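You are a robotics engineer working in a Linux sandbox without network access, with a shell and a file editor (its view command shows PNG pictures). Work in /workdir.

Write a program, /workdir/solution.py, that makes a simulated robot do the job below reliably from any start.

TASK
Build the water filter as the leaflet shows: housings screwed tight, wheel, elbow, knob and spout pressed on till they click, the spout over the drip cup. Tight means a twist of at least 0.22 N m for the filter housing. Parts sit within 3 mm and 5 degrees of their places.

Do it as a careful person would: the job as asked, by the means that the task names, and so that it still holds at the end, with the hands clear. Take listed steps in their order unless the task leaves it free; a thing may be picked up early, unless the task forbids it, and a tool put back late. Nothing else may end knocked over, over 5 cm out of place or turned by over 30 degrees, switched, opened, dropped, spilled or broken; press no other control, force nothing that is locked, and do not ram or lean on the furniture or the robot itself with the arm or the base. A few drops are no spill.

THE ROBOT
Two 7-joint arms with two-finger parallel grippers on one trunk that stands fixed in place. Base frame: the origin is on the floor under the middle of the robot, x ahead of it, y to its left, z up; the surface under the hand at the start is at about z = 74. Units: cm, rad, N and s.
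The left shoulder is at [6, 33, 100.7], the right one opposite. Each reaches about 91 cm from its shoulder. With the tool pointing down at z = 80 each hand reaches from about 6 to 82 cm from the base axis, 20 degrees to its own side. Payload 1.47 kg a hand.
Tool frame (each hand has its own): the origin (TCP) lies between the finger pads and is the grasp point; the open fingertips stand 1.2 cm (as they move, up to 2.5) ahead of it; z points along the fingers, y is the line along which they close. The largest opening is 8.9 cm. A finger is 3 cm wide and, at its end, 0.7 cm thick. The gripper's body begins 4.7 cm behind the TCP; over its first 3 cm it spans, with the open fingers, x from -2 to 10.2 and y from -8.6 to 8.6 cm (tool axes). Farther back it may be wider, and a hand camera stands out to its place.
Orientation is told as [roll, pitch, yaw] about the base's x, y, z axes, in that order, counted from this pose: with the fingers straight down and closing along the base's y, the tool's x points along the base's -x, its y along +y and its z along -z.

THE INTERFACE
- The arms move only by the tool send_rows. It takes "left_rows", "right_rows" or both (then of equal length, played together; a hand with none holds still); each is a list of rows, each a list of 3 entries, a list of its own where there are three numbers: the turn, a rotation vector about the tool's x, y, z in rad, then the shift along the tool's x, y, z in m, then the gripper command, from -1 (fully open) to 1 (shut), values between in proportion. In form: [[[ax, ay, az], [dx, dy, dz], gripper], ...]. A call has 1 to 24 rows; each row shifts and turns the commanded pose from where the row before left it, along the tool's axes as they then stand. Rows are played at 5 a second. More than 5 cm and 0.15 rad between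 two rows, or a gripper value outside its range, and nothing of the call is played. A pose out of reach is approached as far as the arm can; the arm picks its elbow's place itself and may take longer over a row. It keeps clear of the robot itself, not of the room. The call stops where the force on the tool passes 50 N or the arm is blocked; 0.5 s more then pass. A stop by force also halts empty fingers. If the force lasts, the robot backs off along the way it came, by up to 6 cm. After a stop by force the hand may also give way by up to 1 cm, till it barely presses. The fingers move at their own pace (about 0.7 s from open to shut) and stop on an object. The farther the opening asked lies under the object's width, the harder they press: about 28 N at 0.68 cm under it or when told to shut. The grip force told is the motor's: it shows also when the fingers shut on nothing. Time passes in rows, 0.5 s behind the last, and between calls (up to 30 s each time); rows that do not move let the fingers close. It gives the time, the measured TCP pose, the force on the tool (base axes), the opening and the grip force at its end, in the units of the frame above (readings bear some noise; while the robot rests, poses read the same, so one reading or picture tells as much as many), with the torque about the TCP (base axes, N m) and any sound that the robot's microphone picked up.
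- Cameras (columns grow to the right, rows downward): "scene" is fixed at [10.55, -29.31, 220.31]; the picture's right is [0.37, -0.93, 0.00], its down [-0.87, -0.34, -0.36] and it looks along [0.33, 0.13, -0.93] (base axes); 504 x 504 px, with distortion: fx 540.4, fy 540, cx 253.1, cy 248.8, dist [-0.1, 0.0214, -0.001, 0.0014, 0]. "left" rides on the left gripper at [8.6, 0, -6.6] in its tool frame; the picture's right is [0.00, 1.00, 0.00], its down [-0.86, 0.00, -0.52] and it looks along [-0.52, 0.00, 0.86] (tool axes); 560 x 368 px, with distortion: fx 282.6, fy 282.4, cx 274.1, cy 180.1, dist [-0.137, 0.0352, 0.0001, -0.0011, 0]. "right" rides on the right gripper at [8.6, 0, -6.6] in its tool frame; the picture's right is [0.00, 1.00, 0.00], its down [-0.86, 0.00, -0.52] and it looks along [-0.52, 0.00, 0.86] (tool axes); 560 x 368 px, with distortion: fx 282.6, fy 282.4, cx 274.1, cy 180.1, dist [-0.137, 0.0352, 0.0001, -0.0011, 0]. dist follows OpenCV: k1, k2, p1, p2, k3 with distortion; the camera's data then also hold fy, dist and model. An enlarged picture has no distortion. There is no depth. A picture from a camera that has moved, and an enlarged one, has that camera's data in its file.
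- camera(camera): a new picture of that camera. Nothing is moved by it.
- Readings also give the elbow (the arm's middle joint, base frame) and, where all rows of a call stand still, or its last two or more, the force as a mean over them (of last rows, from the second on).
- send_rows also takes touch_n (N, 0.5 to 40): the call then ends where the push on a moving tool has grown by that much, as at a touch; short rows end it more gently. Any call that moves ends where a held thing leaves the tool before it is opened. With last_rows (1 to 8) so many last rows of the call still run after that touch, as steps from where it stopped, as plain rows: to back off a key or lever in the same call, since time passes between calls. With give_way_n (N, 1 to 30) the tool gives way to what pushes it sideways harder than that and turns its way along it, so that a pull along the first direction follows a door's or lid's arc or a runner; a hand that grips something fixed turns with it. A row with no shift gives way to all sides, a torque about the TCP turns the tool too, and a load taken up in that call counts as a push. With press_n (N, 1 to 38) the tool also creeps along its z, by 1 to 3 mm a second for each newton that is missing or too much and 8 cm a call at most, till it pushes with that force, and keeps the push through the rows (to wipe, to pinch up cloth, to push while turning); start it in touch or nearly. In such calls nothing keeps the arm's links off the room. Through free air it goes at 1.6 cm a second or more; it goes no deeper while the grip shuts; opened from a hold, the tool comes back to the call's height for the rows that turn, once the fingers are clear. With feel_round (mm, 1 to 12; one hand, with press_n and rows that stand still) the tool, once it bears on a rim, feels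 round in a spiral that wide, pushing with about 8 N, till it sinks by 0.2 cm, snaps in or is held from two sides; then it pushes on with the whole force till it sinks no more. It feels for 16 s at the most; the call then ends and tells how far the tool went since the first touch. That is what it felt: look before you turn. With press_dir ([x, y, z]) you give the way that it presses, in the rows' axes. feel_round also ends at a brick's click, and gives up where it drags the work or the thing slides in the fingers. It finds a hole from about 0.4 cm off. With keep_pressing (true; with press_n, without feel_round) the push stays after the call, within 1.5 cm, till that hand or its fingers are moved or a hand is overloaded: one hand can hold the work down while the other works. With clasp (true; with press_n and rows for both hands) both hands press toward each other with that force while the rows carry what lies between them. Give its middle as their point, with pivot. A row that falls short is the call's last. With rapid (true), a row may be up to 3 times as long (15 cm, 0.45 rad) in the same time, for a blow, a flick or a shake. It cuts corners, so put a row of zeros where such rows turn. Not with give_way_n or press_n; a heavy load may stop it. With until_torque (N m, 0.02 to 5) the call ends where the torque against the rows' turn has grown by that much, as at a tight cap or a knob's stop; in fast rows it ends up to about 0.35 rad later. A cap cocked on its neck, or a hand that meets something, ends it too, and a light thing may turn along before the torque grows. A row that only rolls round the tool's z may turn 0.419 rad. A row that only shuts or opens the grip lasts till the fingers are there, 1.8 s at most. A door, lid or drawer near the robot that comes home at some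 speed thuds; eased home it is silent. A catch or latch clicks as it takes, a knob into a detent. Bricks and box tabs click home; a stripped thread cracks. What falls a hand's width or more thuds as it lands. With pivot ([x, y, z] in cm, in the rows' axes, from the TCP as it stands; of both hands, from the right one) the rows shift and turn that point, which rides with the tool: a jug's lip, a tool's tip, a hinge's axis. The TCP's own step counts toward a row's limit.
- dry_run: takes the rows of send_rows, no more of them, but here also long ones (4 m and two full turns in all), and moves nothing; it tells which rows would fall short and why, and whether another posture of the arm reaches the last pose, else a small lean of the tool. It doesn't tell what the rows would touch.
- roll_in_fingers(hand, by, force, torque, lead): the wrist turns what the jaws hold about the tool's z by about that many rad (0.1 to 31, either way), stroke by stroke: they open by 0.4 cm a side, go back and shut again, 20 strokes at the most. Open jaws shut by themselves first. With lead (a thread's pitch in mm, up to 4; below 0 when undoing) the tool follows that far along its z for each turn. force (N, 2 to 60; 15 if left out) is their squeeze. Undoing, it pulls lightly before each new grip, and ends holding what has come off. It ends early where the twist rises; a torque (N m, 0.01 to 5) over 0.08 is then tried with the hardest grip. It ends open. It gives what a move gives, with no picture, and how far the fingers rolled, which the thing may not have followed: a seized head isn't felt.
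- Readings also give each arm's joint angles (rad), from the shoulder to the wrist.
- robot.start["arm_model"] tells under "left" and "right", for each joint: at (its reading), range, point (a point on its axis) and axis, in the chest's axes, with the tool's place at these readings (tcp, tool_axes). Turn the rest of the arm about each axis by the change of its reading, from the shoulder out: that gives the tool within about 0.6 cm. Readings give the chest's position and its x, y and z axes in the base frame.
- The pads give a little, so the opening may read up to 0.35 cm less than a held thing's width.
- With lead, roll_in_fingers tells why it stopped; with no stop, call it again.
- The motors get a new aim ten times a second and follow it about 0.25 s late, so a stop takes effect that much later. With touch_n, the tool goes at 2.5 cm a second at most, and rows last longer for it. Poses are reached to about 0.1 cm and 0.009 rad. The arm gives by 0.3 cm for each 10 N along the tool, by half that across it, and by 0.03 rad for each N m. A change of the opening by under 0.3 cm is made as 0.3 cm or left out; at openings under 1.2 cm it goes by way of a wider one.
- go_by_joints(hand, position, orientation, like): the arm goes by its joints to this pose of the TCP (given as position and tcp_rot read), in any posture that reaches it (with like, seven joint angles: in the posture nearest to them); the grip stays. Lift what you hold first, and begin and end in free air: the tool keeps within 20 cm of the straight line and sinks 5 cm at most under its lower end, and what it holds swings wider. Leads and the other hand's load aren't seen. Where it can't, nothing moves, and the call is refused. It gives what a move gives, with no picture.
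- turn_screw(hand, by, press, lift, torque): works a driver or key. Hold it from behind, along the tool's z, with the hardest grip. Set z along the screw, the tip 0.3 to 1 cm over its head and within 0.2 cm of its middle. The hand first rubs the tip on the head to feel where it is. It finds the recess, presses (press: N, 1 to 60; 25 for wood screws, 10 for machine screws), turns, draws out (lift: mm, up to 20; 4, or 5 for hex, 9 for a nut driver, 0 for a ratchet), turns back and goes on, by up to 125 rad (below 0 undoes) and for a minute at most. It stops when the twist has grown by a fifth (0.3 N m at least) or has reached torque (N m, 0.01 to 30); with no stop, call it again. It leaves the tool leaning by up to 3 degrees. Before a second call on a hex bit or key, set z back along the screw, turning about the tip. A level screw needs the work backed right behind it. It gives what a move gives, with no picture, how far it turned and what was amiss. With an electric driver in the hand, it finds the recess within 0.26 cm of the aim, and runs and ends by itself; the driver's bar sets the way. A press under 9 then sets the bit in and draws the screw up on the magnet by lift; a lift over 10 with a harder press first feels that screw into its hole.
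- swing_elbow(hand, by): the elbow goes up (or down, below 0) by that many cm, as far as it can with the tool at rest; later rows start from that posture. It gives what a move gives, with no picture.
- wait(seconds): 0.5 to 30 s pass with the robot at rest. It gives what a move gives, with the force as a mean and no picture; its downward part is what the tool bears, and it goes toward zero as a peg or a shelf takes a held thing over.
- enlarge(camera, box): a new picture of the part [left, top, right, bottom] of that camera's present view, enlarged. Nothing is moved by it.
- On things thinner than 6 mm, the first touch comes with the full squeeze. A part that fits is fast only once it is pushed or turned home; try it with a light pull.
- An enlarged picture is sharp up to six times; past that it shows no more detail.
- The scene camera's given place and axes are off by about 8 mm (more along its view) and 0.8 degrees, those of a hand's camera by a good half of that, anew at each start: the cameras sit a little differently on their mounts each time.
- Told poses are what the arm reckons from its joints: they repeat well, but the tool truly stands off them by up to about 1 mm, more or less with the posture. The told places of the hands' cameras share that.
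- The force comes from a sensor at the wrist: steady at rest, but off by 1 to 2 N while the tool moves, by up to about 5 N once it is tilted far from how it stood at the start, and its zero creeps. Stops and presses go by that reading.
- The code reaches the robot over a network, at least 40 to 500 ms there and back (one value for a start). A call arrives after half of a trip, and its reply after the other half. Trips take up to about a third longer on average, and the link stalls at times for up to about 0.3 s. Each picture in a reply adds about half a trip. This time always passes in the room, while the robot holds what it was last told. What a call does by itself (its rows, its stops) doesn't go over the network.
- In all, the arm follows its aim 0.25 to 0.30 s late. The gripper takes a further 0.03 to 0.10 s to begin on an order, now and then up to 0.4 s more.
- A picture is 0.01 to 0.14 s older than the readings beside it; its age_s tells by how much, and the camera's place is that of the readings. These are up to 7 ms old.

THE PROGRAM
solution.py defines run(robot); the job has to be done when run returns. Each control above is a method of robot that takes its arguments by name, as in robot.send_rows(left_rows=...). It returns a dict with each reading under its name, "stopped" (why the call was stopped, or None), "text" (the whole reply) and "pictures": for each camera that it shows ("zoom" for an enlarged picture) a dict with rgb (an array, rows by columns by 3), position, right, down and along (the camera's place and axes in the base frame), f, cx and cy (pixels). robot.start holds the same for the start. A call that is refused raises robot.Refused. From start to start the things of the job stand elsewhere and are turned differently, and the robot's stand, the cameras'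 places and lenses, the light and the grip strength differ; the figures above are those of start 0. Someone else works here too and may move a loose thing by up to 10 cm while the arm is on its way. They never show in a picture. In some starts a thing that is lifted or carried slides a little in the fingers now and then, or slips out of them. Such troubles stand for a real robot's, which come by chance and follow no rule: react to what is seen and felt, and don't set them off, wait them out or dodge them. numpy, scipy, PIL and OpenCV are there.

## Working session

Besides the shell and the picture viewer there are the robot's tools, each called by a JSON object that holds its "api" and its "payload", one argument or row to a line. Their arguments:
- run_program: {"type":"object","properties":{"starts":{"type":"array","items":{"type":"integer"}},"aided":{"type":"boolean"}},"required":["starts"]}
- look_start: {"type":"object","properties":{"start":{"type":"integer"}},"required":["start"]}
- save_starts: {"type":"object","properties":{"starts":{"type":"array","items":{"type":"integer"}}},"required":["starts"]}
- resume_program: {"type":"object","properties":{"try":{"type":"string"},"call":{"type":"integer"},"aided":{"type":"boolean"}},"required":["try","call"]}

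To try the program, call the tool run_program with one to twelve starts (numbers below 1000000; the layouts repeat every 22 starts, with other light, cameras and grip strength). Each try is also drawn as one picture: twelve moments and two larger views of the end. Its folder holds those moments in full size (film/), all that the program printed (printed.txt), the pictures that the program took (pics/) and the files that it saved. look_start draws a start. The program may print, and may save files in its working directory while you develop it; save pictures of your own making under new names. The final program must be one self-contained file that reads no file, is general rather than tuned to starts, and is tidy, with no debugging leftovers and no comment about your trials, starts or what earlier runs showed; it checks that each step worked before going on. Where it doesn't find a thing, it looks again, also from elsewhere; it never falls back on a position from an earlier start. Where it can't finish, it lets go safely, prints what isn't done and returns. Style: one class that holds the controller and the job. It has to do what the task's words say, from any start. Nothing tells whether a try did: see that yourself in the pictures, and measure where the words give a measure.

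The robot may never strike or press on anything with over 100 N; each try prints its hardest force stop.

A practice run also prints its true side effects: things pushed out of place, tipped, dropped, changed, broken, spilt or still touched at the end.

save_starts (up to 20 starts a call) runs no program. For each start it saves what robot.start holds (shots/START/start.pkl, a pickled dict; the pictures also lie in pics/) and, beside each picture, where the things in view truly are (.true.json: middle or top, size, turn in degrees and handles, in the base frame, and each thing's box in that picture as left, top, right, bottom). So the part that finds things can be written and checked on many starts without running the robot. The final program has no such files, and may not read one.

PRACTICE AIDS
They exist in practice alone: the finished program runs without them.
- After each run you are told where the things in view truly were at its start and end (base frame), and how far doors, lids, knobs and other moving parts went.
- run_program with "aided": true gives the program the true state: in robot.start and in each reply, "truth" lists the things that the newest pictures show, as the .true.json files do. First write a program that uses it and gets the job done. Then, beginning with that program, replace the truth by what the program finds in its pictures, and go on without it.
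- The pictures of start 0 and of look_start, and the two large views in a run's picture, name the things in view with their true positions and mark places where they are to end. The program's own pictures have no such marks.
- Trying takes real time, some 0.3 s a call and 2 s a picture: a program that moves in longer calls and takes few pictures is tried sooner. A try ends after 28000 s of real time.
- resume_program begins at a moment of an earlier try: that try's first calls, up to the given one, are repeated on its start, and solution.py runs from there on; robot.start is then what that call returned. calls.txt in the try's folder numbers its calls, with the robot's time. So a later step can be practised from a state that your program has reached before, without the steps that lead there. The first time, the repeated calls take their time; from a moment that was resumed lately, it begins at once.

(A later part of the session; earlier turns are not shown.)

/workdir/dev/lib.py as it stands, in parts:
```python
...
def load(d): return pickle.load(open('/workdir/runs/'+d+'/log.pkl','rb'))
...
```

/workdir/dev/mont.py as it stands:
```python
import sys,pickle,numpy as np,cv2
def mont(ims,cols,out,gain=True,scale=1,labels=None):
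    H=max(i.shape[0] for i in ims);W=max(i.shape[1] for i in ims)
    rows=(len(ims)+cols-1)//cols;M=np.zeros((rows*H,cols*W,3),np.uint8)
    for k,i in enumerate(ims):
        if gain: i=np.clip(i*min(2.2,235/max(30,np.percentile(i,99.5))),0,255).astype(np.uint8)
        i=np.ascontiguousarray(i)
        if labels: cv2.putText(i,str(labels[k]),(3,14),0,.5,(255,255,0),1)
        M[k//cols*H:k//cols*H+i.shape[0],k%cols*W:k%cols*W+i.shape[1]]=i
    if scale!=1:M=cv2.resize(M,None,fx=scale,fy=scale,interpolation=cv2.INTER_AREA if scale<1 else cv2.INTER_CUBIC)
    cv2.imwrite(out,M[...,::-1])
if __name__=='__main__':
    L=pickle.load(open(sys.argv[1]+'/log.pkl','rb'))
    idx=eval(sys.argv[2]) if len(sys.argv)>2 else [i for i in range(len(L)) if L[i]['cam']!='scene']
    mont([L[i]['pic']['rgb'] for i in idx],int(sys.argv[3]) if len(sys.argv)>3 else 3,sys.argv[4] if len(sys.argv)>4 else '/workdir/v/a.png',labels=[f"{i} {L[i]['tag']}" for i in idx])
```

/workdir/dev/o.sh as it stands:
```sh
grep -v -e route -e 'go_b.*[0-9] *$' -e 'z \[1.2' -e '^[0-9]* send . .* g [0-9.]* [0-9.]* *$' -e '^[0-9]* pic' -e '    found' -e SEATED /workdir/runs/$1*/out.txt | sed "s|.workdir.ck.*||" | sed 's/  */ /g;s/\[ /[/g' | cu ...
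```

```bash
cd /workdir; sh dev/o.sh 029_start25 260 | awk '/TAKE filter housing/{f=1} f' | grep -v -e '^ load' -e '^ off' -e 'refit base' | head -150
```

```text
 TAKE filter housing left cost 0.1 lean 0 w 5.5 [74.39 17.24 74. ]
 refit filter housing [0. -0.07 0. ] 0.53
242 send l {'touch_n': 5} p [65.44 7.35 87.22] F [0. -0.2 0.6] M [0.01 0.02 -0.01] g 5.4 27.3 stopped in row 17 (left hand): TOUCH
 height [-0.04 -0.03 -0.02]
 refit filter housing [0.02 -0.06 0.01] 0.7
 PLACED filter housing [-10.77 0.62 3.91] tilt 0.4
 TRUE [-10.8 0.55 9.3 ] z [3.9 14.7] tilt 0 yaw 114.0
 TAKE filter housing left cost 0.0 lean 0 w 5.5 [65.55 7.38 77.91]
 refit filter housing [0.06 -0.03 0. ] 0.55
{'stopped': None, 't': 495.6, 'fingers rolled': 17.104, 'strokes': 6, 'pictures': {}}
252 roll l {'by': 31, 'torque': 0.3, 'lead': 1.8} p [65.38 7.36 86.81] F [-0.1 0.4 0.3] M [-0.04 -0.01 0.01] g 6.8 0.0 fingers rolled: 17.104 strokes: 6
{'stopped': 'the twist at the wrist rose to the torque asked for', 't': 518.8, 'fingers rolled': 1.937, 'strokes': 3, 'pictures': {}}
253 roll l {'by': 31, 'torque': 0.3, 'lead': 1.8} p [65.45 7.32 86.74] F [-0.1 0.3 0.4] M [-0.02 -0.02 0. ] g 6.72 0.0 fingers rolled: 1.937 strokes: 3 stopped: the twist at the wrist rose to the torque asked for
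 refit filter housing [0.19 -0.15 -0.12] 0.64
 PLACED filter housing [-10.68 0.79 3.18] tilt 2.6
 CHECKPOINT filter housing call 257 t 523.4 
 TAKE filter housing left cost 3.7 lean 60 w 5.5 [39.53 27.41 76.75]
 refit filter housing [0.02 0.06 0. ] 0.75
273 send l {'touch_n': 5} p [64.52 -1.49 87.61] F [-0.4 -0.1 1.9] M [-0.08 0.23 0.11] g 5.36 27.9 stopped in row 18 (left hand): TOUCH
 height [-0.11 -0.07 0.01]
 refit filter housing [0. -0.08 0.01] 0.72
 PLACED filter housing [-2.45 0.6 3.91] tilt 1.2
 TRUE [-2.6 0.65 9.3 ] z [3.9 14.7] tilt 0 yaw 301.0
 TAKE filter housing left cost 0.0 lean 0 w 5.5 [65.44 -1.01 77.91]
 refit filter housing [0.1 0. 0. ] 0.63
{'stopped': None, 't': 635.8, 'fingers rolled': 16.93, 'strokes': 6, 'pictures': {}}
283 roll l {'by': 31, 'torque': 0.3, 'lead': 1.8} p [65.65 -1.01 86.94] F [0.1 0.3 0.2] M [-0.02 0.03 -0.01] g 6.8 0.1 fingers rolled: 16.93 strokes: 6
{'stopped': 'the twist at the wrist rose to the torque asked for', 't': 659.4, 'fingers rolled': 1.955, 'strokes': 3, 'pictures': {}}
284 roll l {'by': 31, 'torque': 0.3, 'lead': 1.8} p [65.47 -0.9 86.98] F [0.2 0.2 0.5] M [0. 0.04 0. ] g 6.8 0.0 fingers rolled: 1.955 strokes: 3 stopped: the twist at the wrist rose to the torque asked for
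 refit filter housing [-0.01 -0.08 -0.22] 0.58
 PLACED filter housing [-2.45 0.59 3.08] tilt 1.1
 TRUE [-2.5 0.65 8.7 ] z [3.3 14.1] tilt 0 yaw 287.0
 CHECKPOINT filter housing call 288 t 663.9 
 TAKE filter housing left cost 3.9 lean 60 w 5.5 [75.02 23.89 76.75]
 refit filter housing [-0.06 0. 0. ] 0.76
306 send l {'touch_n': 5} p [64.71 -9.7 88.08] F [2.5 0. 2. ] M [-0.05 0.36 0.13] g 5.36 27.7 stopped in row 17 (left hand): TOUCH
 height [0.13 0.14 0.63]
307 send l {'press_n': 8, 'feel_round': 3} p [64.47 -9.83 87.51] F [2.1 0.3 2.9] M [-0.08 0.36 0.12] g 5.36 27.6 the left tool went since the first touch: [-0.29, -0.12, -0.57] stopped in row 3 (left hand): it sank and bears again, or is held from two sides
 height 0.08136447105444233
 refit filter housing [0.04 0.03 0.03] 0.74
 PLACED filter housing [5.74 0.64 3.93] tilt 0.4
 TRUE [5.8 0.65 9.3 ] z [3.9 14.7] tilt 0 yaw 301.0
 TAKE filter housing right cost 0.1 lean 0 w 5.5 [65.54 -9.13 77.93]
 refit filter housing [-0.1 -0.02 0. ] 0.65
{'stopped': None, 't': 784.8, 'fingers rolled': 16.057, 'strokes': 6, 'pictures': {}}
319 roll r {'by': 31, 'torque': 0.3, 'lead': 1.8} p [65.46 -9.25 86.89] F [-0.1 0.5 0.1] M [-0.07 -0.01 0.02] g 6.8 0.0 fingers rolled: 16.057 strokes: 6
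{'stopped': 'the twist at the wrist rose to the torque asked for', 't': 808.7, 'fingers rolled': 2.409, 'strokes': 3, 'pictures': {}}
320 roll r {'by': 31, 'torque': 0.3, 'lead': 1.8} p [65.44 -9.31 86.89] F [-0.3 0.6 0.1] M [-0.08 -0.05 0.01] g 6.72 0.1 fingers rolled: 2.409 strokes: 3 stopped: the twist at the wrist rose to the torque asked for
 refit filter housing [0.02 -0.06 -0.18] 0.55
 PLACED filter housing [5.83 0.62 3.12] tilt 1.0
 TRUE [5.8 0.55 8.7 ] z [3.3 14.1] tilt 0 yaw 289.0
 CHECKPOINT filter housing call 324 t 813.5 
 TAKE top bar left cost 0.6 lean 0 w 2.56 [44.79 3.98 74. ]
 refit top bar [0.13 -0.02 0. ] 0.85
340 send l {'touch_n': 5} p [65.52 -1.11 90.36] F [-0.2 0.3 1.4] M [-0.06 0. 0.02] g 2.52 27.8 stopped in row 13 (left hand): TOUCH
 height [0.05 0.01 0.13]
 refit top bar [0.06 -0.08 0.01] 0.8
 PLACED top bar [-2.45 0.66 12.56] tilt 0.4
 TRUE [-2.5 0.65 14.1 ] z [12.7 15.5] tilt 0 yaw 180.0
 CHECKPOINT top bar call 344 t 850.4 
 TAKE knob right cost 2.3 lean 30 w 2.34 [86.84 -33.26 74. ]
 refit knob [0.06 0.05 0. ] 0.86
362 send r {'touch_n': 5} p [61.46 -19.43 80.74] F [0.1 0.4 0.6] M [-0.04 -0.02 0. ] g 2.36 27.6 stopped in row 11 (right hand): TOUCH
 height [0.02 -0.01 0.05]
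 height [0.06 0.02 0.01]
364 send r {'press_n': 25} p [61.48 -19.38 80.41] F [-10.6 -2.9 24.1] M [-0.15 -0.04 -0.05] g 2.36 28.0 heard: snap heard: snap
 height [0.1 0.05 -0.27]
 height [0.37 0.03 -0.93]
 refit knob [-0.06 0.07 -0.17] 0.79
 PLACED knob [15.95 -2.85 3.03] tilt 1.8
 CHECKPOINT knob call 369 t 892.3 
 TAKE elbow right cost 4.4 lean 75 w 3.3 [57.47 -35.9 74.89]
 refit elbow [-0.03 0.02 0. ] 0.71
384 send r {'touch_n': 5} p [66.22 -3.01 92.14] F [-0.2 0.7 0.6] M [-0.03 -0.06 -0.12] g 3.32 27.6 stopped in row 9 (right hand): TOUCH
 height [0.01 -0.08 0.48]
385 send r {'press_n': 8, 'feel_round': 3} p [66.35 -3.24 92.08] F [1.6 3.5 7.6] M [0.21 -0.09 -0.13] g 3.32 27.2 the right tool went since the first touch: [0.09, -0.22, -0.06]
 height 0.44666952342177524
391 send r {'touch_n': 5} p [66.19 -3.08 91.97] F [-0.3 1. 0.2] M [0.01 -0.03 -0.09] g 3.32 26.9 stopped in row 10 (right hand): TOUCH
 height [-0.01 0.02 0.42]
392 send r {'press_n': 8, 'feel_round': 3} p [66.4 -2.79 91.92] F [-1.7 1.1 6.2] M [0.14 0. -0.07] g 3.32 26.8 the right tool went since the first touch: [0.19, 0.24, -0.06]
 height 0.36456919898965623
398 send r {'touch_n': 5} p [66.25 -3.04 91.93] F [-0.3 1. 1.1] M [-0.07 -0.04 -0.11] g 3.32 27.0 stopped in row 11 (right hand): TOUCH
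 height [0.03 0.04 0.28]
 refit elbow [-0.03 0.03 0.07] 0.48
 PLACED elbow [-2.56 0.57 14.07] tilt 1.3
 TAKE elbow left cost 2.0 lean 15 w 3.3 [65.41 -0.75 88.07]
 refit elbow [0.06 -0.16 0. ] 0.56
418 send l {'touch_n': 5} p [66.28 13.2 82.53] F [-0.1 -0.4 0.6] M [0.12 -0.01 0.01] g 3.28 27.4 stopped in row 7 (left hand): TOUCH
 height [-0.02 0.03 1.04]
419 send l {'press_n': 8, 'feel_round': 3} p [66.18 13.24 81.4 ] F [-0.3 -0.1 1.1] M [0.09 -0.03 0. ] g 3.28 28.3 the left tool went since the first touch: [-0.13, 0.04, -1.14] stopped in row 3 (left hand): it sank and bears again, or is held from two sides
 height -0.08777504668651659
 height [-0.05 0.03 -0.13]
421 send l {'press_n': 25} p [66.24 13.24 81.22] F [-13.5 4.7 24.3] M [0.1 0.38 -0.08] g 3.32 28.6 heard: snap heard: snap
 height [-0.05 0.05 -0.27]
 height [-0.09 -0.02 -0.66]
 refit elbow [-0.01 0.01 -0.09] 0.65
 PLACED elbow [-16.23 0.59 3.06] tilt 0.4
 CHECKPOINT elbow call 426 t 1013.0 
 TAKE wheel right cost 1.0 lean 0 w 3.2 [76.57 -37.9 74. ]
 refit wheel [-0.1 -0.03 0. ] 0.92
442 send r {'touch_n': 5} p [65.43 -1.04 92.21] F [-0.6 0.5 0.5] M [-0.08 -0.08 0. ] g 3.16 28.0 stopped in row 9 (right hand): TOUCH
 height [0.04 0.1 0.39]
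 height [0.1 0.1 0.26]
444 send r {'press_n': 25} p [65.47 -1.01 91.96] F [-9.6 -4.5 25.1] M [-0.19 0.2 0.06] g 3.16 28.3 heard: snap heard: snap
 height [0.09 0.13 0.14]
 height [0.16 0.39 -1.37]
 refit wheel [0.01 -0.01 0.2 ] 0.51
 PLACED wheel [-2.52 0.61 14.45] tilt 4.3
 CHECKPOINT wheel call 449 t 1054.0 
 TAKE spout collar right cost 2.8 lean 15 w 3.54 [47.6 -16.8 74. ]
 refit spout collar [-0.1 -0.03 0. ] 0.87
464 send r {'touch_n': 5} p [66.46 -17.41 79.77] F [-0.4 0.6 0.6] M [-0.09 -0.08 -0.02] g 3.52 27.6 stopped in row 15 (right hand): TOUCH
 height [0.1 0.01 0.16]
 refit spout collar [0.01 0.06 0.08] 0.82
 PLACED spout collar [13.53 2.01 2.88] tilt 4.7
 TRUE [13.7 1.95 3.8 ] z [2.8 4.7] tilt 0 yaw 160.0
 TAKE spout collar right cost 3.7 lean 15 w 3.54 [66.84 -16.93 76.88]
 refit spout collar [0.03 -0.02 0. ] 0.81
480 send r {'touch_n': 5} p [66.97 -17.35 81.62] F [-0.4 0.5 -0.4] M [-0.08 -0.06 -0.02] g 3.56 28.0 stopped in row 5 (right hand): TOUCH
 height [0.02 0.05 1.85]
481 send r {'press_n': 8, 'feel_round': 3} p [66.97 -17.46 79.73] F [-1.4 0.1 0.6] M [-0.12 -0.02 -0.03] g 3.56 27.8 the right tool went since the first touch: [-0.03, 0.0, -0.14] stopped in row 3 (right hand): it sank and bears again, or is held from two side
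 height -0.03577127225779009
 refit spout collar [0.02 0.17 0.14] 0.79
 PLACED spout collar [13.42 2.02 2.94] tilt 5.2
 TRUE [13.6 2.05 3.8 ] z [2.8 4.7] tilt 0 yaw 203.0
 TAKE spout collar right cost 3.9 lean 15 w 3.54 [66.88 -16.85 76.94]
 refit spout collar [0.01 -0.03 0. ] 0.79
497 send r {'touch_n': 5} p [66.73 -17.62 80.02] F [-0.9 0.7 0.4] M [-0.02 -0.06 -0.03] g 3.56 27.3 stopped in row 14 (right hand): TOUCH
 height [-0.01 0.01 0.23]
 refit spout collar [0.02 0.11 0.22] 0.81
 PLACED spout collar [13.48 2.02 3.02] tilt 4.9
 TRUE [13.7 1.95 3.8 ] z [2.8 4.7] tilt 0 yaw 218.0
 TAKE spout collar right cost 3.9 lean 15 w 3.54 [66.87 -16.89 77.02]
 refit spout collar [-0.01 -0.02 0. ] 0.81
513 send r {'touch_n': 5} p [66.62 -17.37 80.09] F [-0.3 0.8 0.6] M [-0.06 -0.04 -0.01] g 3.56 27.6 stopped in row 14 (right hand): TOUCH
 height [-0.01 0.03 0.31]
514 send r {'press_n': 8, 'feel_round': 3} p [66.71 -17.21 79.79] F [-0.3 0.3 0.4] M [-0.05 -0.05 -0.01] g 3.48 27.9 the right tool went since the first touch: [0.02, 0.13, -0.28] stopped in row 3 (right hand): it sank and bears again, or is held from two side
 height 0.00495143747407667
 refit spout collar [0.08 0.18 0.13] 0.8
 PLACED spout collar [13.41 2.08 2.93] tilt 5.9
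 TRUE [13.6 2.05 3.8 ] z [2.8 4.7] tilt 0 yaw 210.0
 TAKE spout collar right cost 4.6 lean 15 w 3.54 [66.92 -16.86 76.93]
 refit spout collar [-0.05 0. 0. ] 0.81
530 send r {'touch_n': 5} p [66.55 -17.5 80.04] F [-0.7 1.5 0.4] M [-0.03 -0.02 -0.01] g 3.48 28.3 stopped in row 13 (right hand): TOUCH
 height [0.03 0. 0.32]
531 send r {'press_n': 8, 'feel_round': 3} p [66.57 -17.56 79.83] F [-1.3 4.4 6.8] M [0.04 0.02 -0.07] g 3.48 27.8 the right tool went since the first touch: [0.02, -0.06, -0.22]
 height 0.1045356961385977
 refit spout collar [0.04 0.03 0.13] 0.81
 PLACED spout collar [13.56 2.04 2.93] tilt 4.2
 TRUE [13.7 1.95 3.8 ] z [2.8 4.7] tilt 0 yaw 211.0
```

View /workdir/runs/029_start25/film.png

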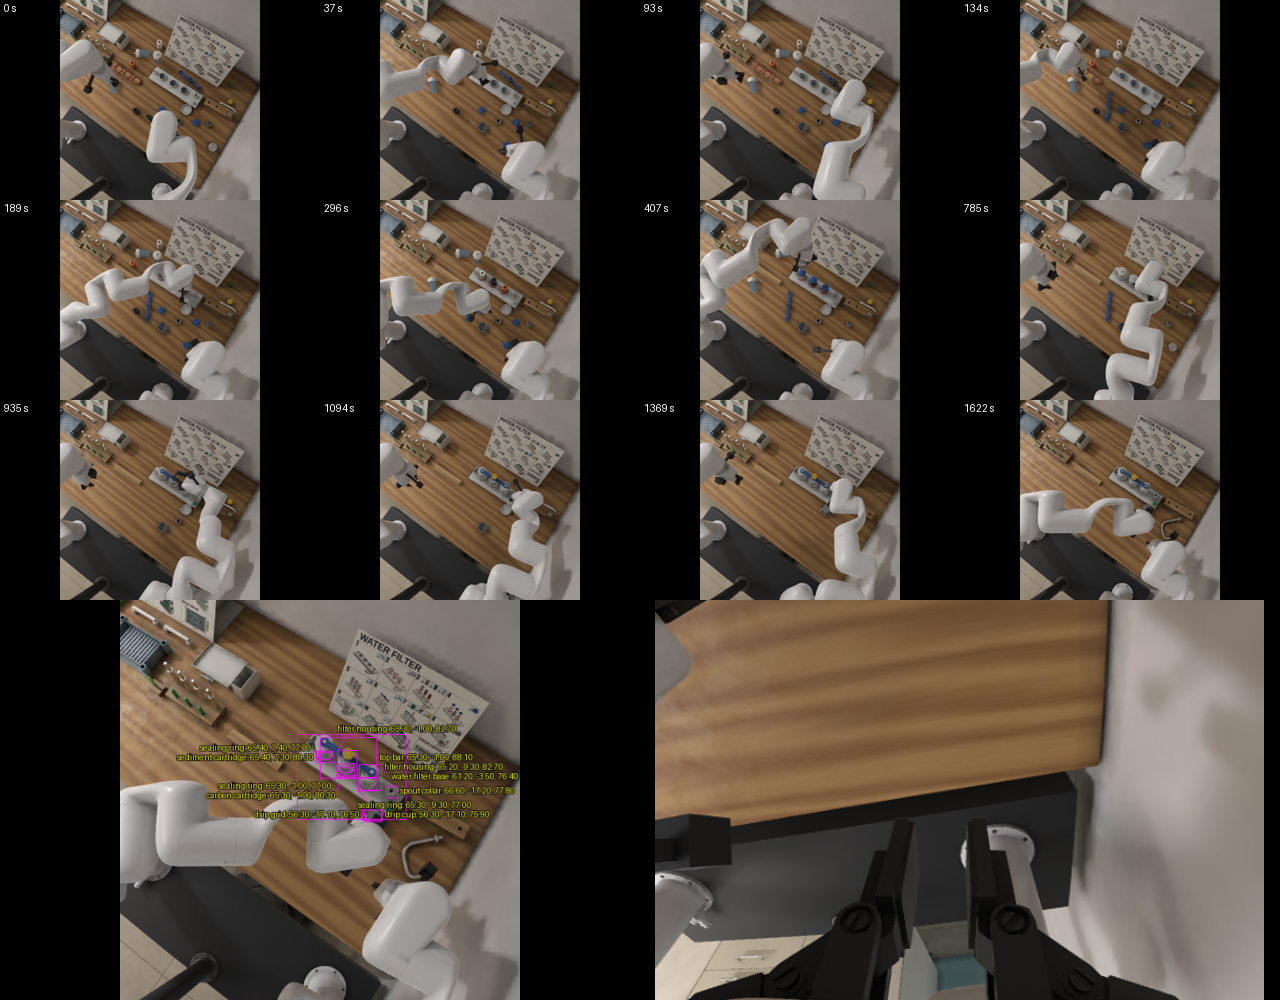

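```bash
cd /workdir; awk '/TAKE spout right cost 1.7/{f=1} f' runs/029_start25/out.txt | sed 's/  */ /g;s/\[ /[/g' | cut -c1-200 | head -48; grep -n -A12 '^669 ' runs/029_start25/out.txt | sed 's/  */ /g;s/\[ /[/g' | cut -c1-200; cat runs/029_start25/printed.txt | head -30; cd dev; python -c "
import pickle
L=pickle.load(open('../runs/029_start25/log.pkl','rb'))
for e in L['pics']:
    if e['n'] in range(610,620): print(e['n'],[(t['name'],t['centre'],t['foot_top_z']) for t in e['truth']])
"
```

```text
 TAKE spout right cost 1.7 lean 15 w 1.2 [69.18 -41.49 74.9 ]
597 send r p [52.48 -30.18 94.57] F [-0.4 0.5 0. ] M [-0.08 -0.08 -0.05] g 3.64 0.1 
 route right 83
598 go_b r p [69.18 -41. 93.7 ] F [-0.6 0.6 0. ] M [-0.09 -0.1 0.06] g 3.64 0.2 
599 pic 132 right
 refit spout [-0.02 -0.19 0. ] 0.86
600 send r {'touch_n': 12} p [69.05 -41.22 90.25] F [-0.6 0.4 -0.1] M [-0.06 -0.08 0.06] g 3.64 0.0 
601 send r {'touch_n': 6} p [69.19 -41.15 86.74] F [-0.4 0.5 0.2] M [-0.06 -0.06 0.05] g 3.64 0.0 
602 send r p [69.19 -41.14 86.72] F [-0.1 0.5 0.1] M [-0.07 -0.12 0.05] g 1.2 27.8 
603 send r p [69.15 -41.14 93.64] F [-0.6 0.4 -0.5] M [-0.06 -0.1 0.05] g 1.2 28.0 
 route right 46
604 go_b r p [66.2 -16.86 93.32] F [-0.6 0.3 -0.4] M [-0.05 -0.1 0.01] g 1.2 28.0 
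605 pic 133 right
 refit base [0. -0.05 0. ] 0.66
 load [-0.16 -0.03 -0.02] [0. -0. 0.] 0.6
 load [-0.18 -0.09 -0.17] [0.01 -0.02 -0.03] 0.65
 off [0.01 -0.04 -4.46]
606 send r {'touch_n': 8} p [66.4 -17.23 90.73] F [-0.5 0.3 -0.3] M [-0.04 -0.1 0. ] g 1.2 28.1 
607 pic 134 right
 refit base [-0.02 0. 0. ] 0.63
 load [0.26 -0. 0.03] [0. 0. 0.01] 0.68
 load [0.08 -0. 0.13] [0. -0.01 0. ] 0.7
 off [0.21 0.09 -1.78]
608 send r {'touch_n': 8} p [66.53 -17.15 90.84] F [-0.7 0.3 -0.5] M [-0.04 -0.13 0.01] g 1.2 28.5 
609 send r {'touch_n': 5} p [66.53 -17.07 90.71] F [-0.5 0.1 -0.3] M [-0.01 -0.1 0. ] g 1.2 27.6 stopped in row 4 (right hand): TOUCH
 height [-0. -0.02 1.76]
610 send r {'press_n': 8, 'feel_round': 3} p [66.77 -16.91 89.1 ] F [-2.8 -1.7 8.6] M [-0.19 0.11 0. ] g 1.2 28.0 the right tool went since the first touch: [0.17, 0.12, -0.06]
 height 0.14637917977567838
611 send r {'press_n': 15} p [66.9 -16.89 89.08] F [-2.9 -1.8 13.9] M [-0.26 0.08 0. ] g 1.2 28.2 
 height [0.45 0.14 0.13]
612 send r {'press_n': 25} p [66.84 -17. 88.91] F [-11.5 -5.6 23.7] M [-0.17 0.17 0.06] g 1.2 27.6 heard: snap heard: snap
 height [0.41 0.04 -0.04]
613 send r {'press_n': 36} p [67.14 -17.06 87.08] F [-5.7 -5.7 26.8] M [-0.49 0.15 0.03] g 1.2 27.9 
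 height [0.8 -0.09 -1.87]
614 send r p [67.13 -17.05 87.09] F [-0.1 0.5 0.6] M [-0.08 0. 0. ] g 1.96 0.2 
615 send r p [66.82 -16.92 91.95] F [-0.5 0.4 0.1] M [-0.06 -0.08 0. ] g 1.96 0.0 
616 pic 135 right
 refit base [0.02 0.01 0. ] 0.66
 refit spout [-0.15 0.25 -0.33] 0.67
 PLACED spout [13.34 1.85 2.92] tilt 2.1
 TRUE [13.7 1.95 3.8 ] z [2.8 4.7] tilt 0 yaw 211.0
 TAKE spout right cost 0.5 lean 0 w 1.2 [66.71 -16.7 76.92]
617 send r p [66.82 -16.94 91.91] F [-0.4 0.4 0.1] M [-0.06 -0.07 0. ] g 3.56 0.0 
 route right 90
618 go_b r p [66.78 -17. 97.97] F [-0.9 0.2 1.1] M [-0.05 -0.09 0. ] g 3.56 0.1 
619 go_b r p [66.89 -17.32 95.38] F [-0.7 0.4 0.3] M [-0.06 -0.1 0. ] g 3.56 0.0 
620 pic 136 right
 refit spout [-0.18 0. 0. ] 0.69
1326:669 send l {'press_n': 15} p [65.34 -17.55 88.51] F [-1.4 2.9 13.5] M [0.32 0.16 0.04] g 1.2 27.8 
1327- height [-0.08 -0.32 -0.69]
1328-670 send l {'press_n': 25} p [65.37 -17.44 88.4 ] F [-9.7 10.6 24.1] M [0.33 0.17 0.12] g 1.2 27.6 heard: snap heard: snap
1329- height [0.02 -0.27 -0.79]
1330-671 send l {'press_n': 36} p [65.58 -17.22 87.9 ] F [-13.3 19.2 36.3] M [0.35 0.57 0.66] g 1.2 28.1 
1331- height [0.26 -0.21 -1.29]
1332-672 send l p [65.54 -17.15 87.94] F [0.1 -0.3 2.3] M [0.06 0.16 -0.02] g 2.0 0.0 
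1333-673 send l p [65.28 -17.71 91.76] F [0.3 -0.2 1.5] M [0.06 0.17 -0.01] g 2.0 0.1 heard: pop heard: pop
1334-674 pic 147 left
1335- refit base [-0.03 -0.04 0. ] 0.69
1336- refit spout [-0.44 0.18 -0.13] 0.9
1337- PLACED spout [13.42 1.56 3.12] tilt 2.1
1338- TRUE [13.7 1.85 3.8 ] z [2.8 4.7] tilt 0 yaw 211.0
Trying again: no hand can get at the drip grid.
Trying again: the spout does not go into its place.
Trying again: no hand can get at the spout.
Trying again: no hand can get at the spout.
ll last):
  File "solution.py", line 1855, in run
    try: main(s)
         ~~~~^^^
  File "solution.py", line 1859, in main
    if not s.resumed: return s.build()
                             ~~~~~~~^^
  File "solution.py", line 1771, in build
    self.persist(self.advance, seat)
    ~~~~~~~~~~~~^^^^^^^^^^^^^^^^^^^^
  File "solution.py", line 1761, in persist
    self.note("FAILURE", failure)
    ~~~~~~~~~^^^^^^^^^^^^^^^^^^^^
  File "solution.py", line 1831, in note
    if s.fails > MAXFAIL: raise SystemError('enough')
                          ^^^^^^^^^^^^^^^^^^^^^^^^^^^
SystemError: enough

616 [('water filter base', [61.3, -3.4, 76.4], [74.0, 78.8]), ('sealing ring', [65.4, -0.9, 77.0], [76.8, 77.3]), ('sediment cartridge', [65.5, 7.4, 80.3], [76.8, 83.8]), ('cartridge cap', [65.5, 7.4, 84.1], [83.0, 85.2]), ('sealing ring', [65.5, 7.4, 77.0], [76.8, 77.3]), ('carbon cartridge', [65.5, -1.0, 80.3], [76.8, 83.8]), ('cartridge cap', [65.5, -1.0, 84.1], [83.0, 85.2]), ('sealing ring', [65.5, -9.2, 77.0], [76.8, 77.3]), ('mineral cartridge', [65.5, -9.2, 80.3], [76.8, 83.8]), ('cartridge cap', [65.5, -9.3, 84.1], [83.0, 85.2]), ('top bar', [65.5, -0.9, 88.1], [86.7, 89.5]), ('spout collar', [66.8, -17.1, 77.8], [76.8, 78.7]), ('drip cup', [56.5, -17.1, 75.9], [74.8, 77.0]), ('drip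 grid', [56.5, -17.1, 76.5], [75.2, 77.8]), ('filter housing', [65.4, -9.3, 82.7], [77.3, 88.1]), ('filter housing', [65.5, -1.0, 82.7], [77.3, 88.1])]
```

```bash
cd /workdir; cat dev/ed.py; cat dev/lib.py | head -70; ls v | head -40; ls -la ck | wc -l; df -h /workdir | tail -1; du -sh runs
```

```text
def sub(p,a,b):
    p='/workdir/src/'+p;s=open(p).read();assert s.count(a)>=1,(p,a);open(p,'w').write(s.replace(a,b))
def cut(p,a,b,new):
    p='/workdir/src/'+p;s=open(p).read();i=s.index(a);j=s.index(b,i) if b else len(s);open(p,'w').write(s[:i]+new+s[j:])
import glob,pickle,sys
for f in sorted(glob.glob('/workdir/src/[a-d]_*.py')): exec(compile(open(f).read(),f,'exec'))
from mont import mont
np.set_printoptions(precision=3,suppress=True,linewidth=150)
def load(d): return pickle.load(open('/workdir/runs/'+d+'/log.pkl','rb'))
def mkview(e):
    tool=pose(*e['pose']);v=view_of(e['pic'],tool);v.blockers=[(shape_of(fingers(e['r'][e['cam']+'_finger_gap'])),tool,.5)];v.raw=e['pic']['rgb'];v.tag=e['tag'];return v
def draw(v,items,sp=.12,s=1,crop=None):
    im=cv2.resize(v.raw if hasattr(v,'raw') else v.rgb.astype(np.uint8),None,fx=s,fy=s,interpolation=cv2.INTER_CUBIC)
    im=np.clip(im*min(2.2,235/max(30,np.percentile(im,99.5))),0,255).astype(np.uint8);allp=[]
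    for sh,T in items:
        p=visible_edges(v,sh,T,sp)[1];allp.append(p)
        for u in (p+.5)*s-.5: cv2.circle(im,tuple(int(round(a*16)) for a in u),10,(255,0,255),-1,cv2.LINE_AA,4)
    if crop:
        p=np.vstack(allp)
        if len(p):
            c=((p.min(0)+p.max(0))/2+.5)*s;im=cv2.getRectSubPix(im,crop,tuple(map(float,c)))
        else: im=im[:crop[1],:crop[0]]
    return im
def tri(vs,uv):
    A=np.zeros((3,3));b=np.zeros(3)
    for v,u in zip(vs,uv):
        K=np.array([[v.focal[0],0,v.middle[0]],[0,v.focal[1],v.middle[1]],[0,0,1]])
        n=cv2.undistortPoints(np.array(u,float).reshape(1,1,2),K,np.array(v.dist)).ravel();d=unit(camera_in(v)[:3,:3]@np.r_[n,1]);M=np.eye(3)-np.outer(d,d);A+=M;b+=M@camera_in(v)[:3,3]
    return np.linalg.solve(A,b)
def onz(v,u,z):
    K=np.array([[v.focal[0],0,v.middle[0]],[0,v.focal[1],v.middle[1]],[0,0,1]])
    n=cv2.undistortPoints(np.array(u,float).reshape(-1,1,2),K,np.array(v.dist)).reshape(-1,2);d=np.c_[n,np.ones(len(n))]@camera_in(v)[:3,:3].T;c=camera_in(v)[:3,3];return c+d*(z-c[2])/d[:,2:]
import time
def loadrun(d):
    d=glob.glob('/workdir/runs/'+d)[-1]
    L=pickle.load(open(d+'/log.pkl','rb'));return L
def getview(e,lens=None):
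    p=dict(e['pic']);p['rgb']=cv2.imdecode(p['rgb'],1)
    v=view_of(p,lens or SimpleNamespace(**e['lens']),e['tool'],e['gap']);v.hand=e['cam'];v.raw=p['rgb']
    return v
def survey(n,cal=True):
    L=loadrun('01[12]_start%d'%n);ls={}
    for h in HANDS:
        e=[e for e in L['pics'] if e['cam']==h][3];ls[h]=lens_of({**e['pic'],'rgb':cv2.imdecode(e['pic']['rgb'],1)},e['tool'])
        if cal:ls[h].error=pickle.load(open('/workdir/dev/cal.pkl','rb'))[n,h]
    return L,[getview(e,ls[e['cam']]) for e in L['pics']],ls
KINDS=[BASE,RING,SEDIMENT,CARBON,MINERAL,CAP,HOUSING,BAR,KNOB,WHEEL,ELBOW,COLLAR,CUP,GRID,SPOUT]
def kind_named(n): return [k for k in KINDS if k.name in n][-1] if 'collar' not in n else COLLAR
def truthpose(t):
    k=kind_named(t['name']);c=np.array(t['centre']);y=np.radians(t['yaw'])
    if k is BASE:return k,yawed((*c[:2],TABLE),y)@pose((0,3.55,0))
    s=k.shape.skin;mid=(s.min(0)+s.max(0))/2
    if t['tilt']>45:return k,yawed(c,y)@pose(axes=turn(-Y*np.pi/2))@pose(-mid)
    return k,yawed(c,y)@pose(-mid)
a.png
b.png
c.png
f26.png
f28.png
f30.png
f31.png
f33.png
f35.png
f38.png
f40.png
o0.png
o1.png
26
/dev/vda        252G  2.6G   79G   4% /
1.1G	runs
```

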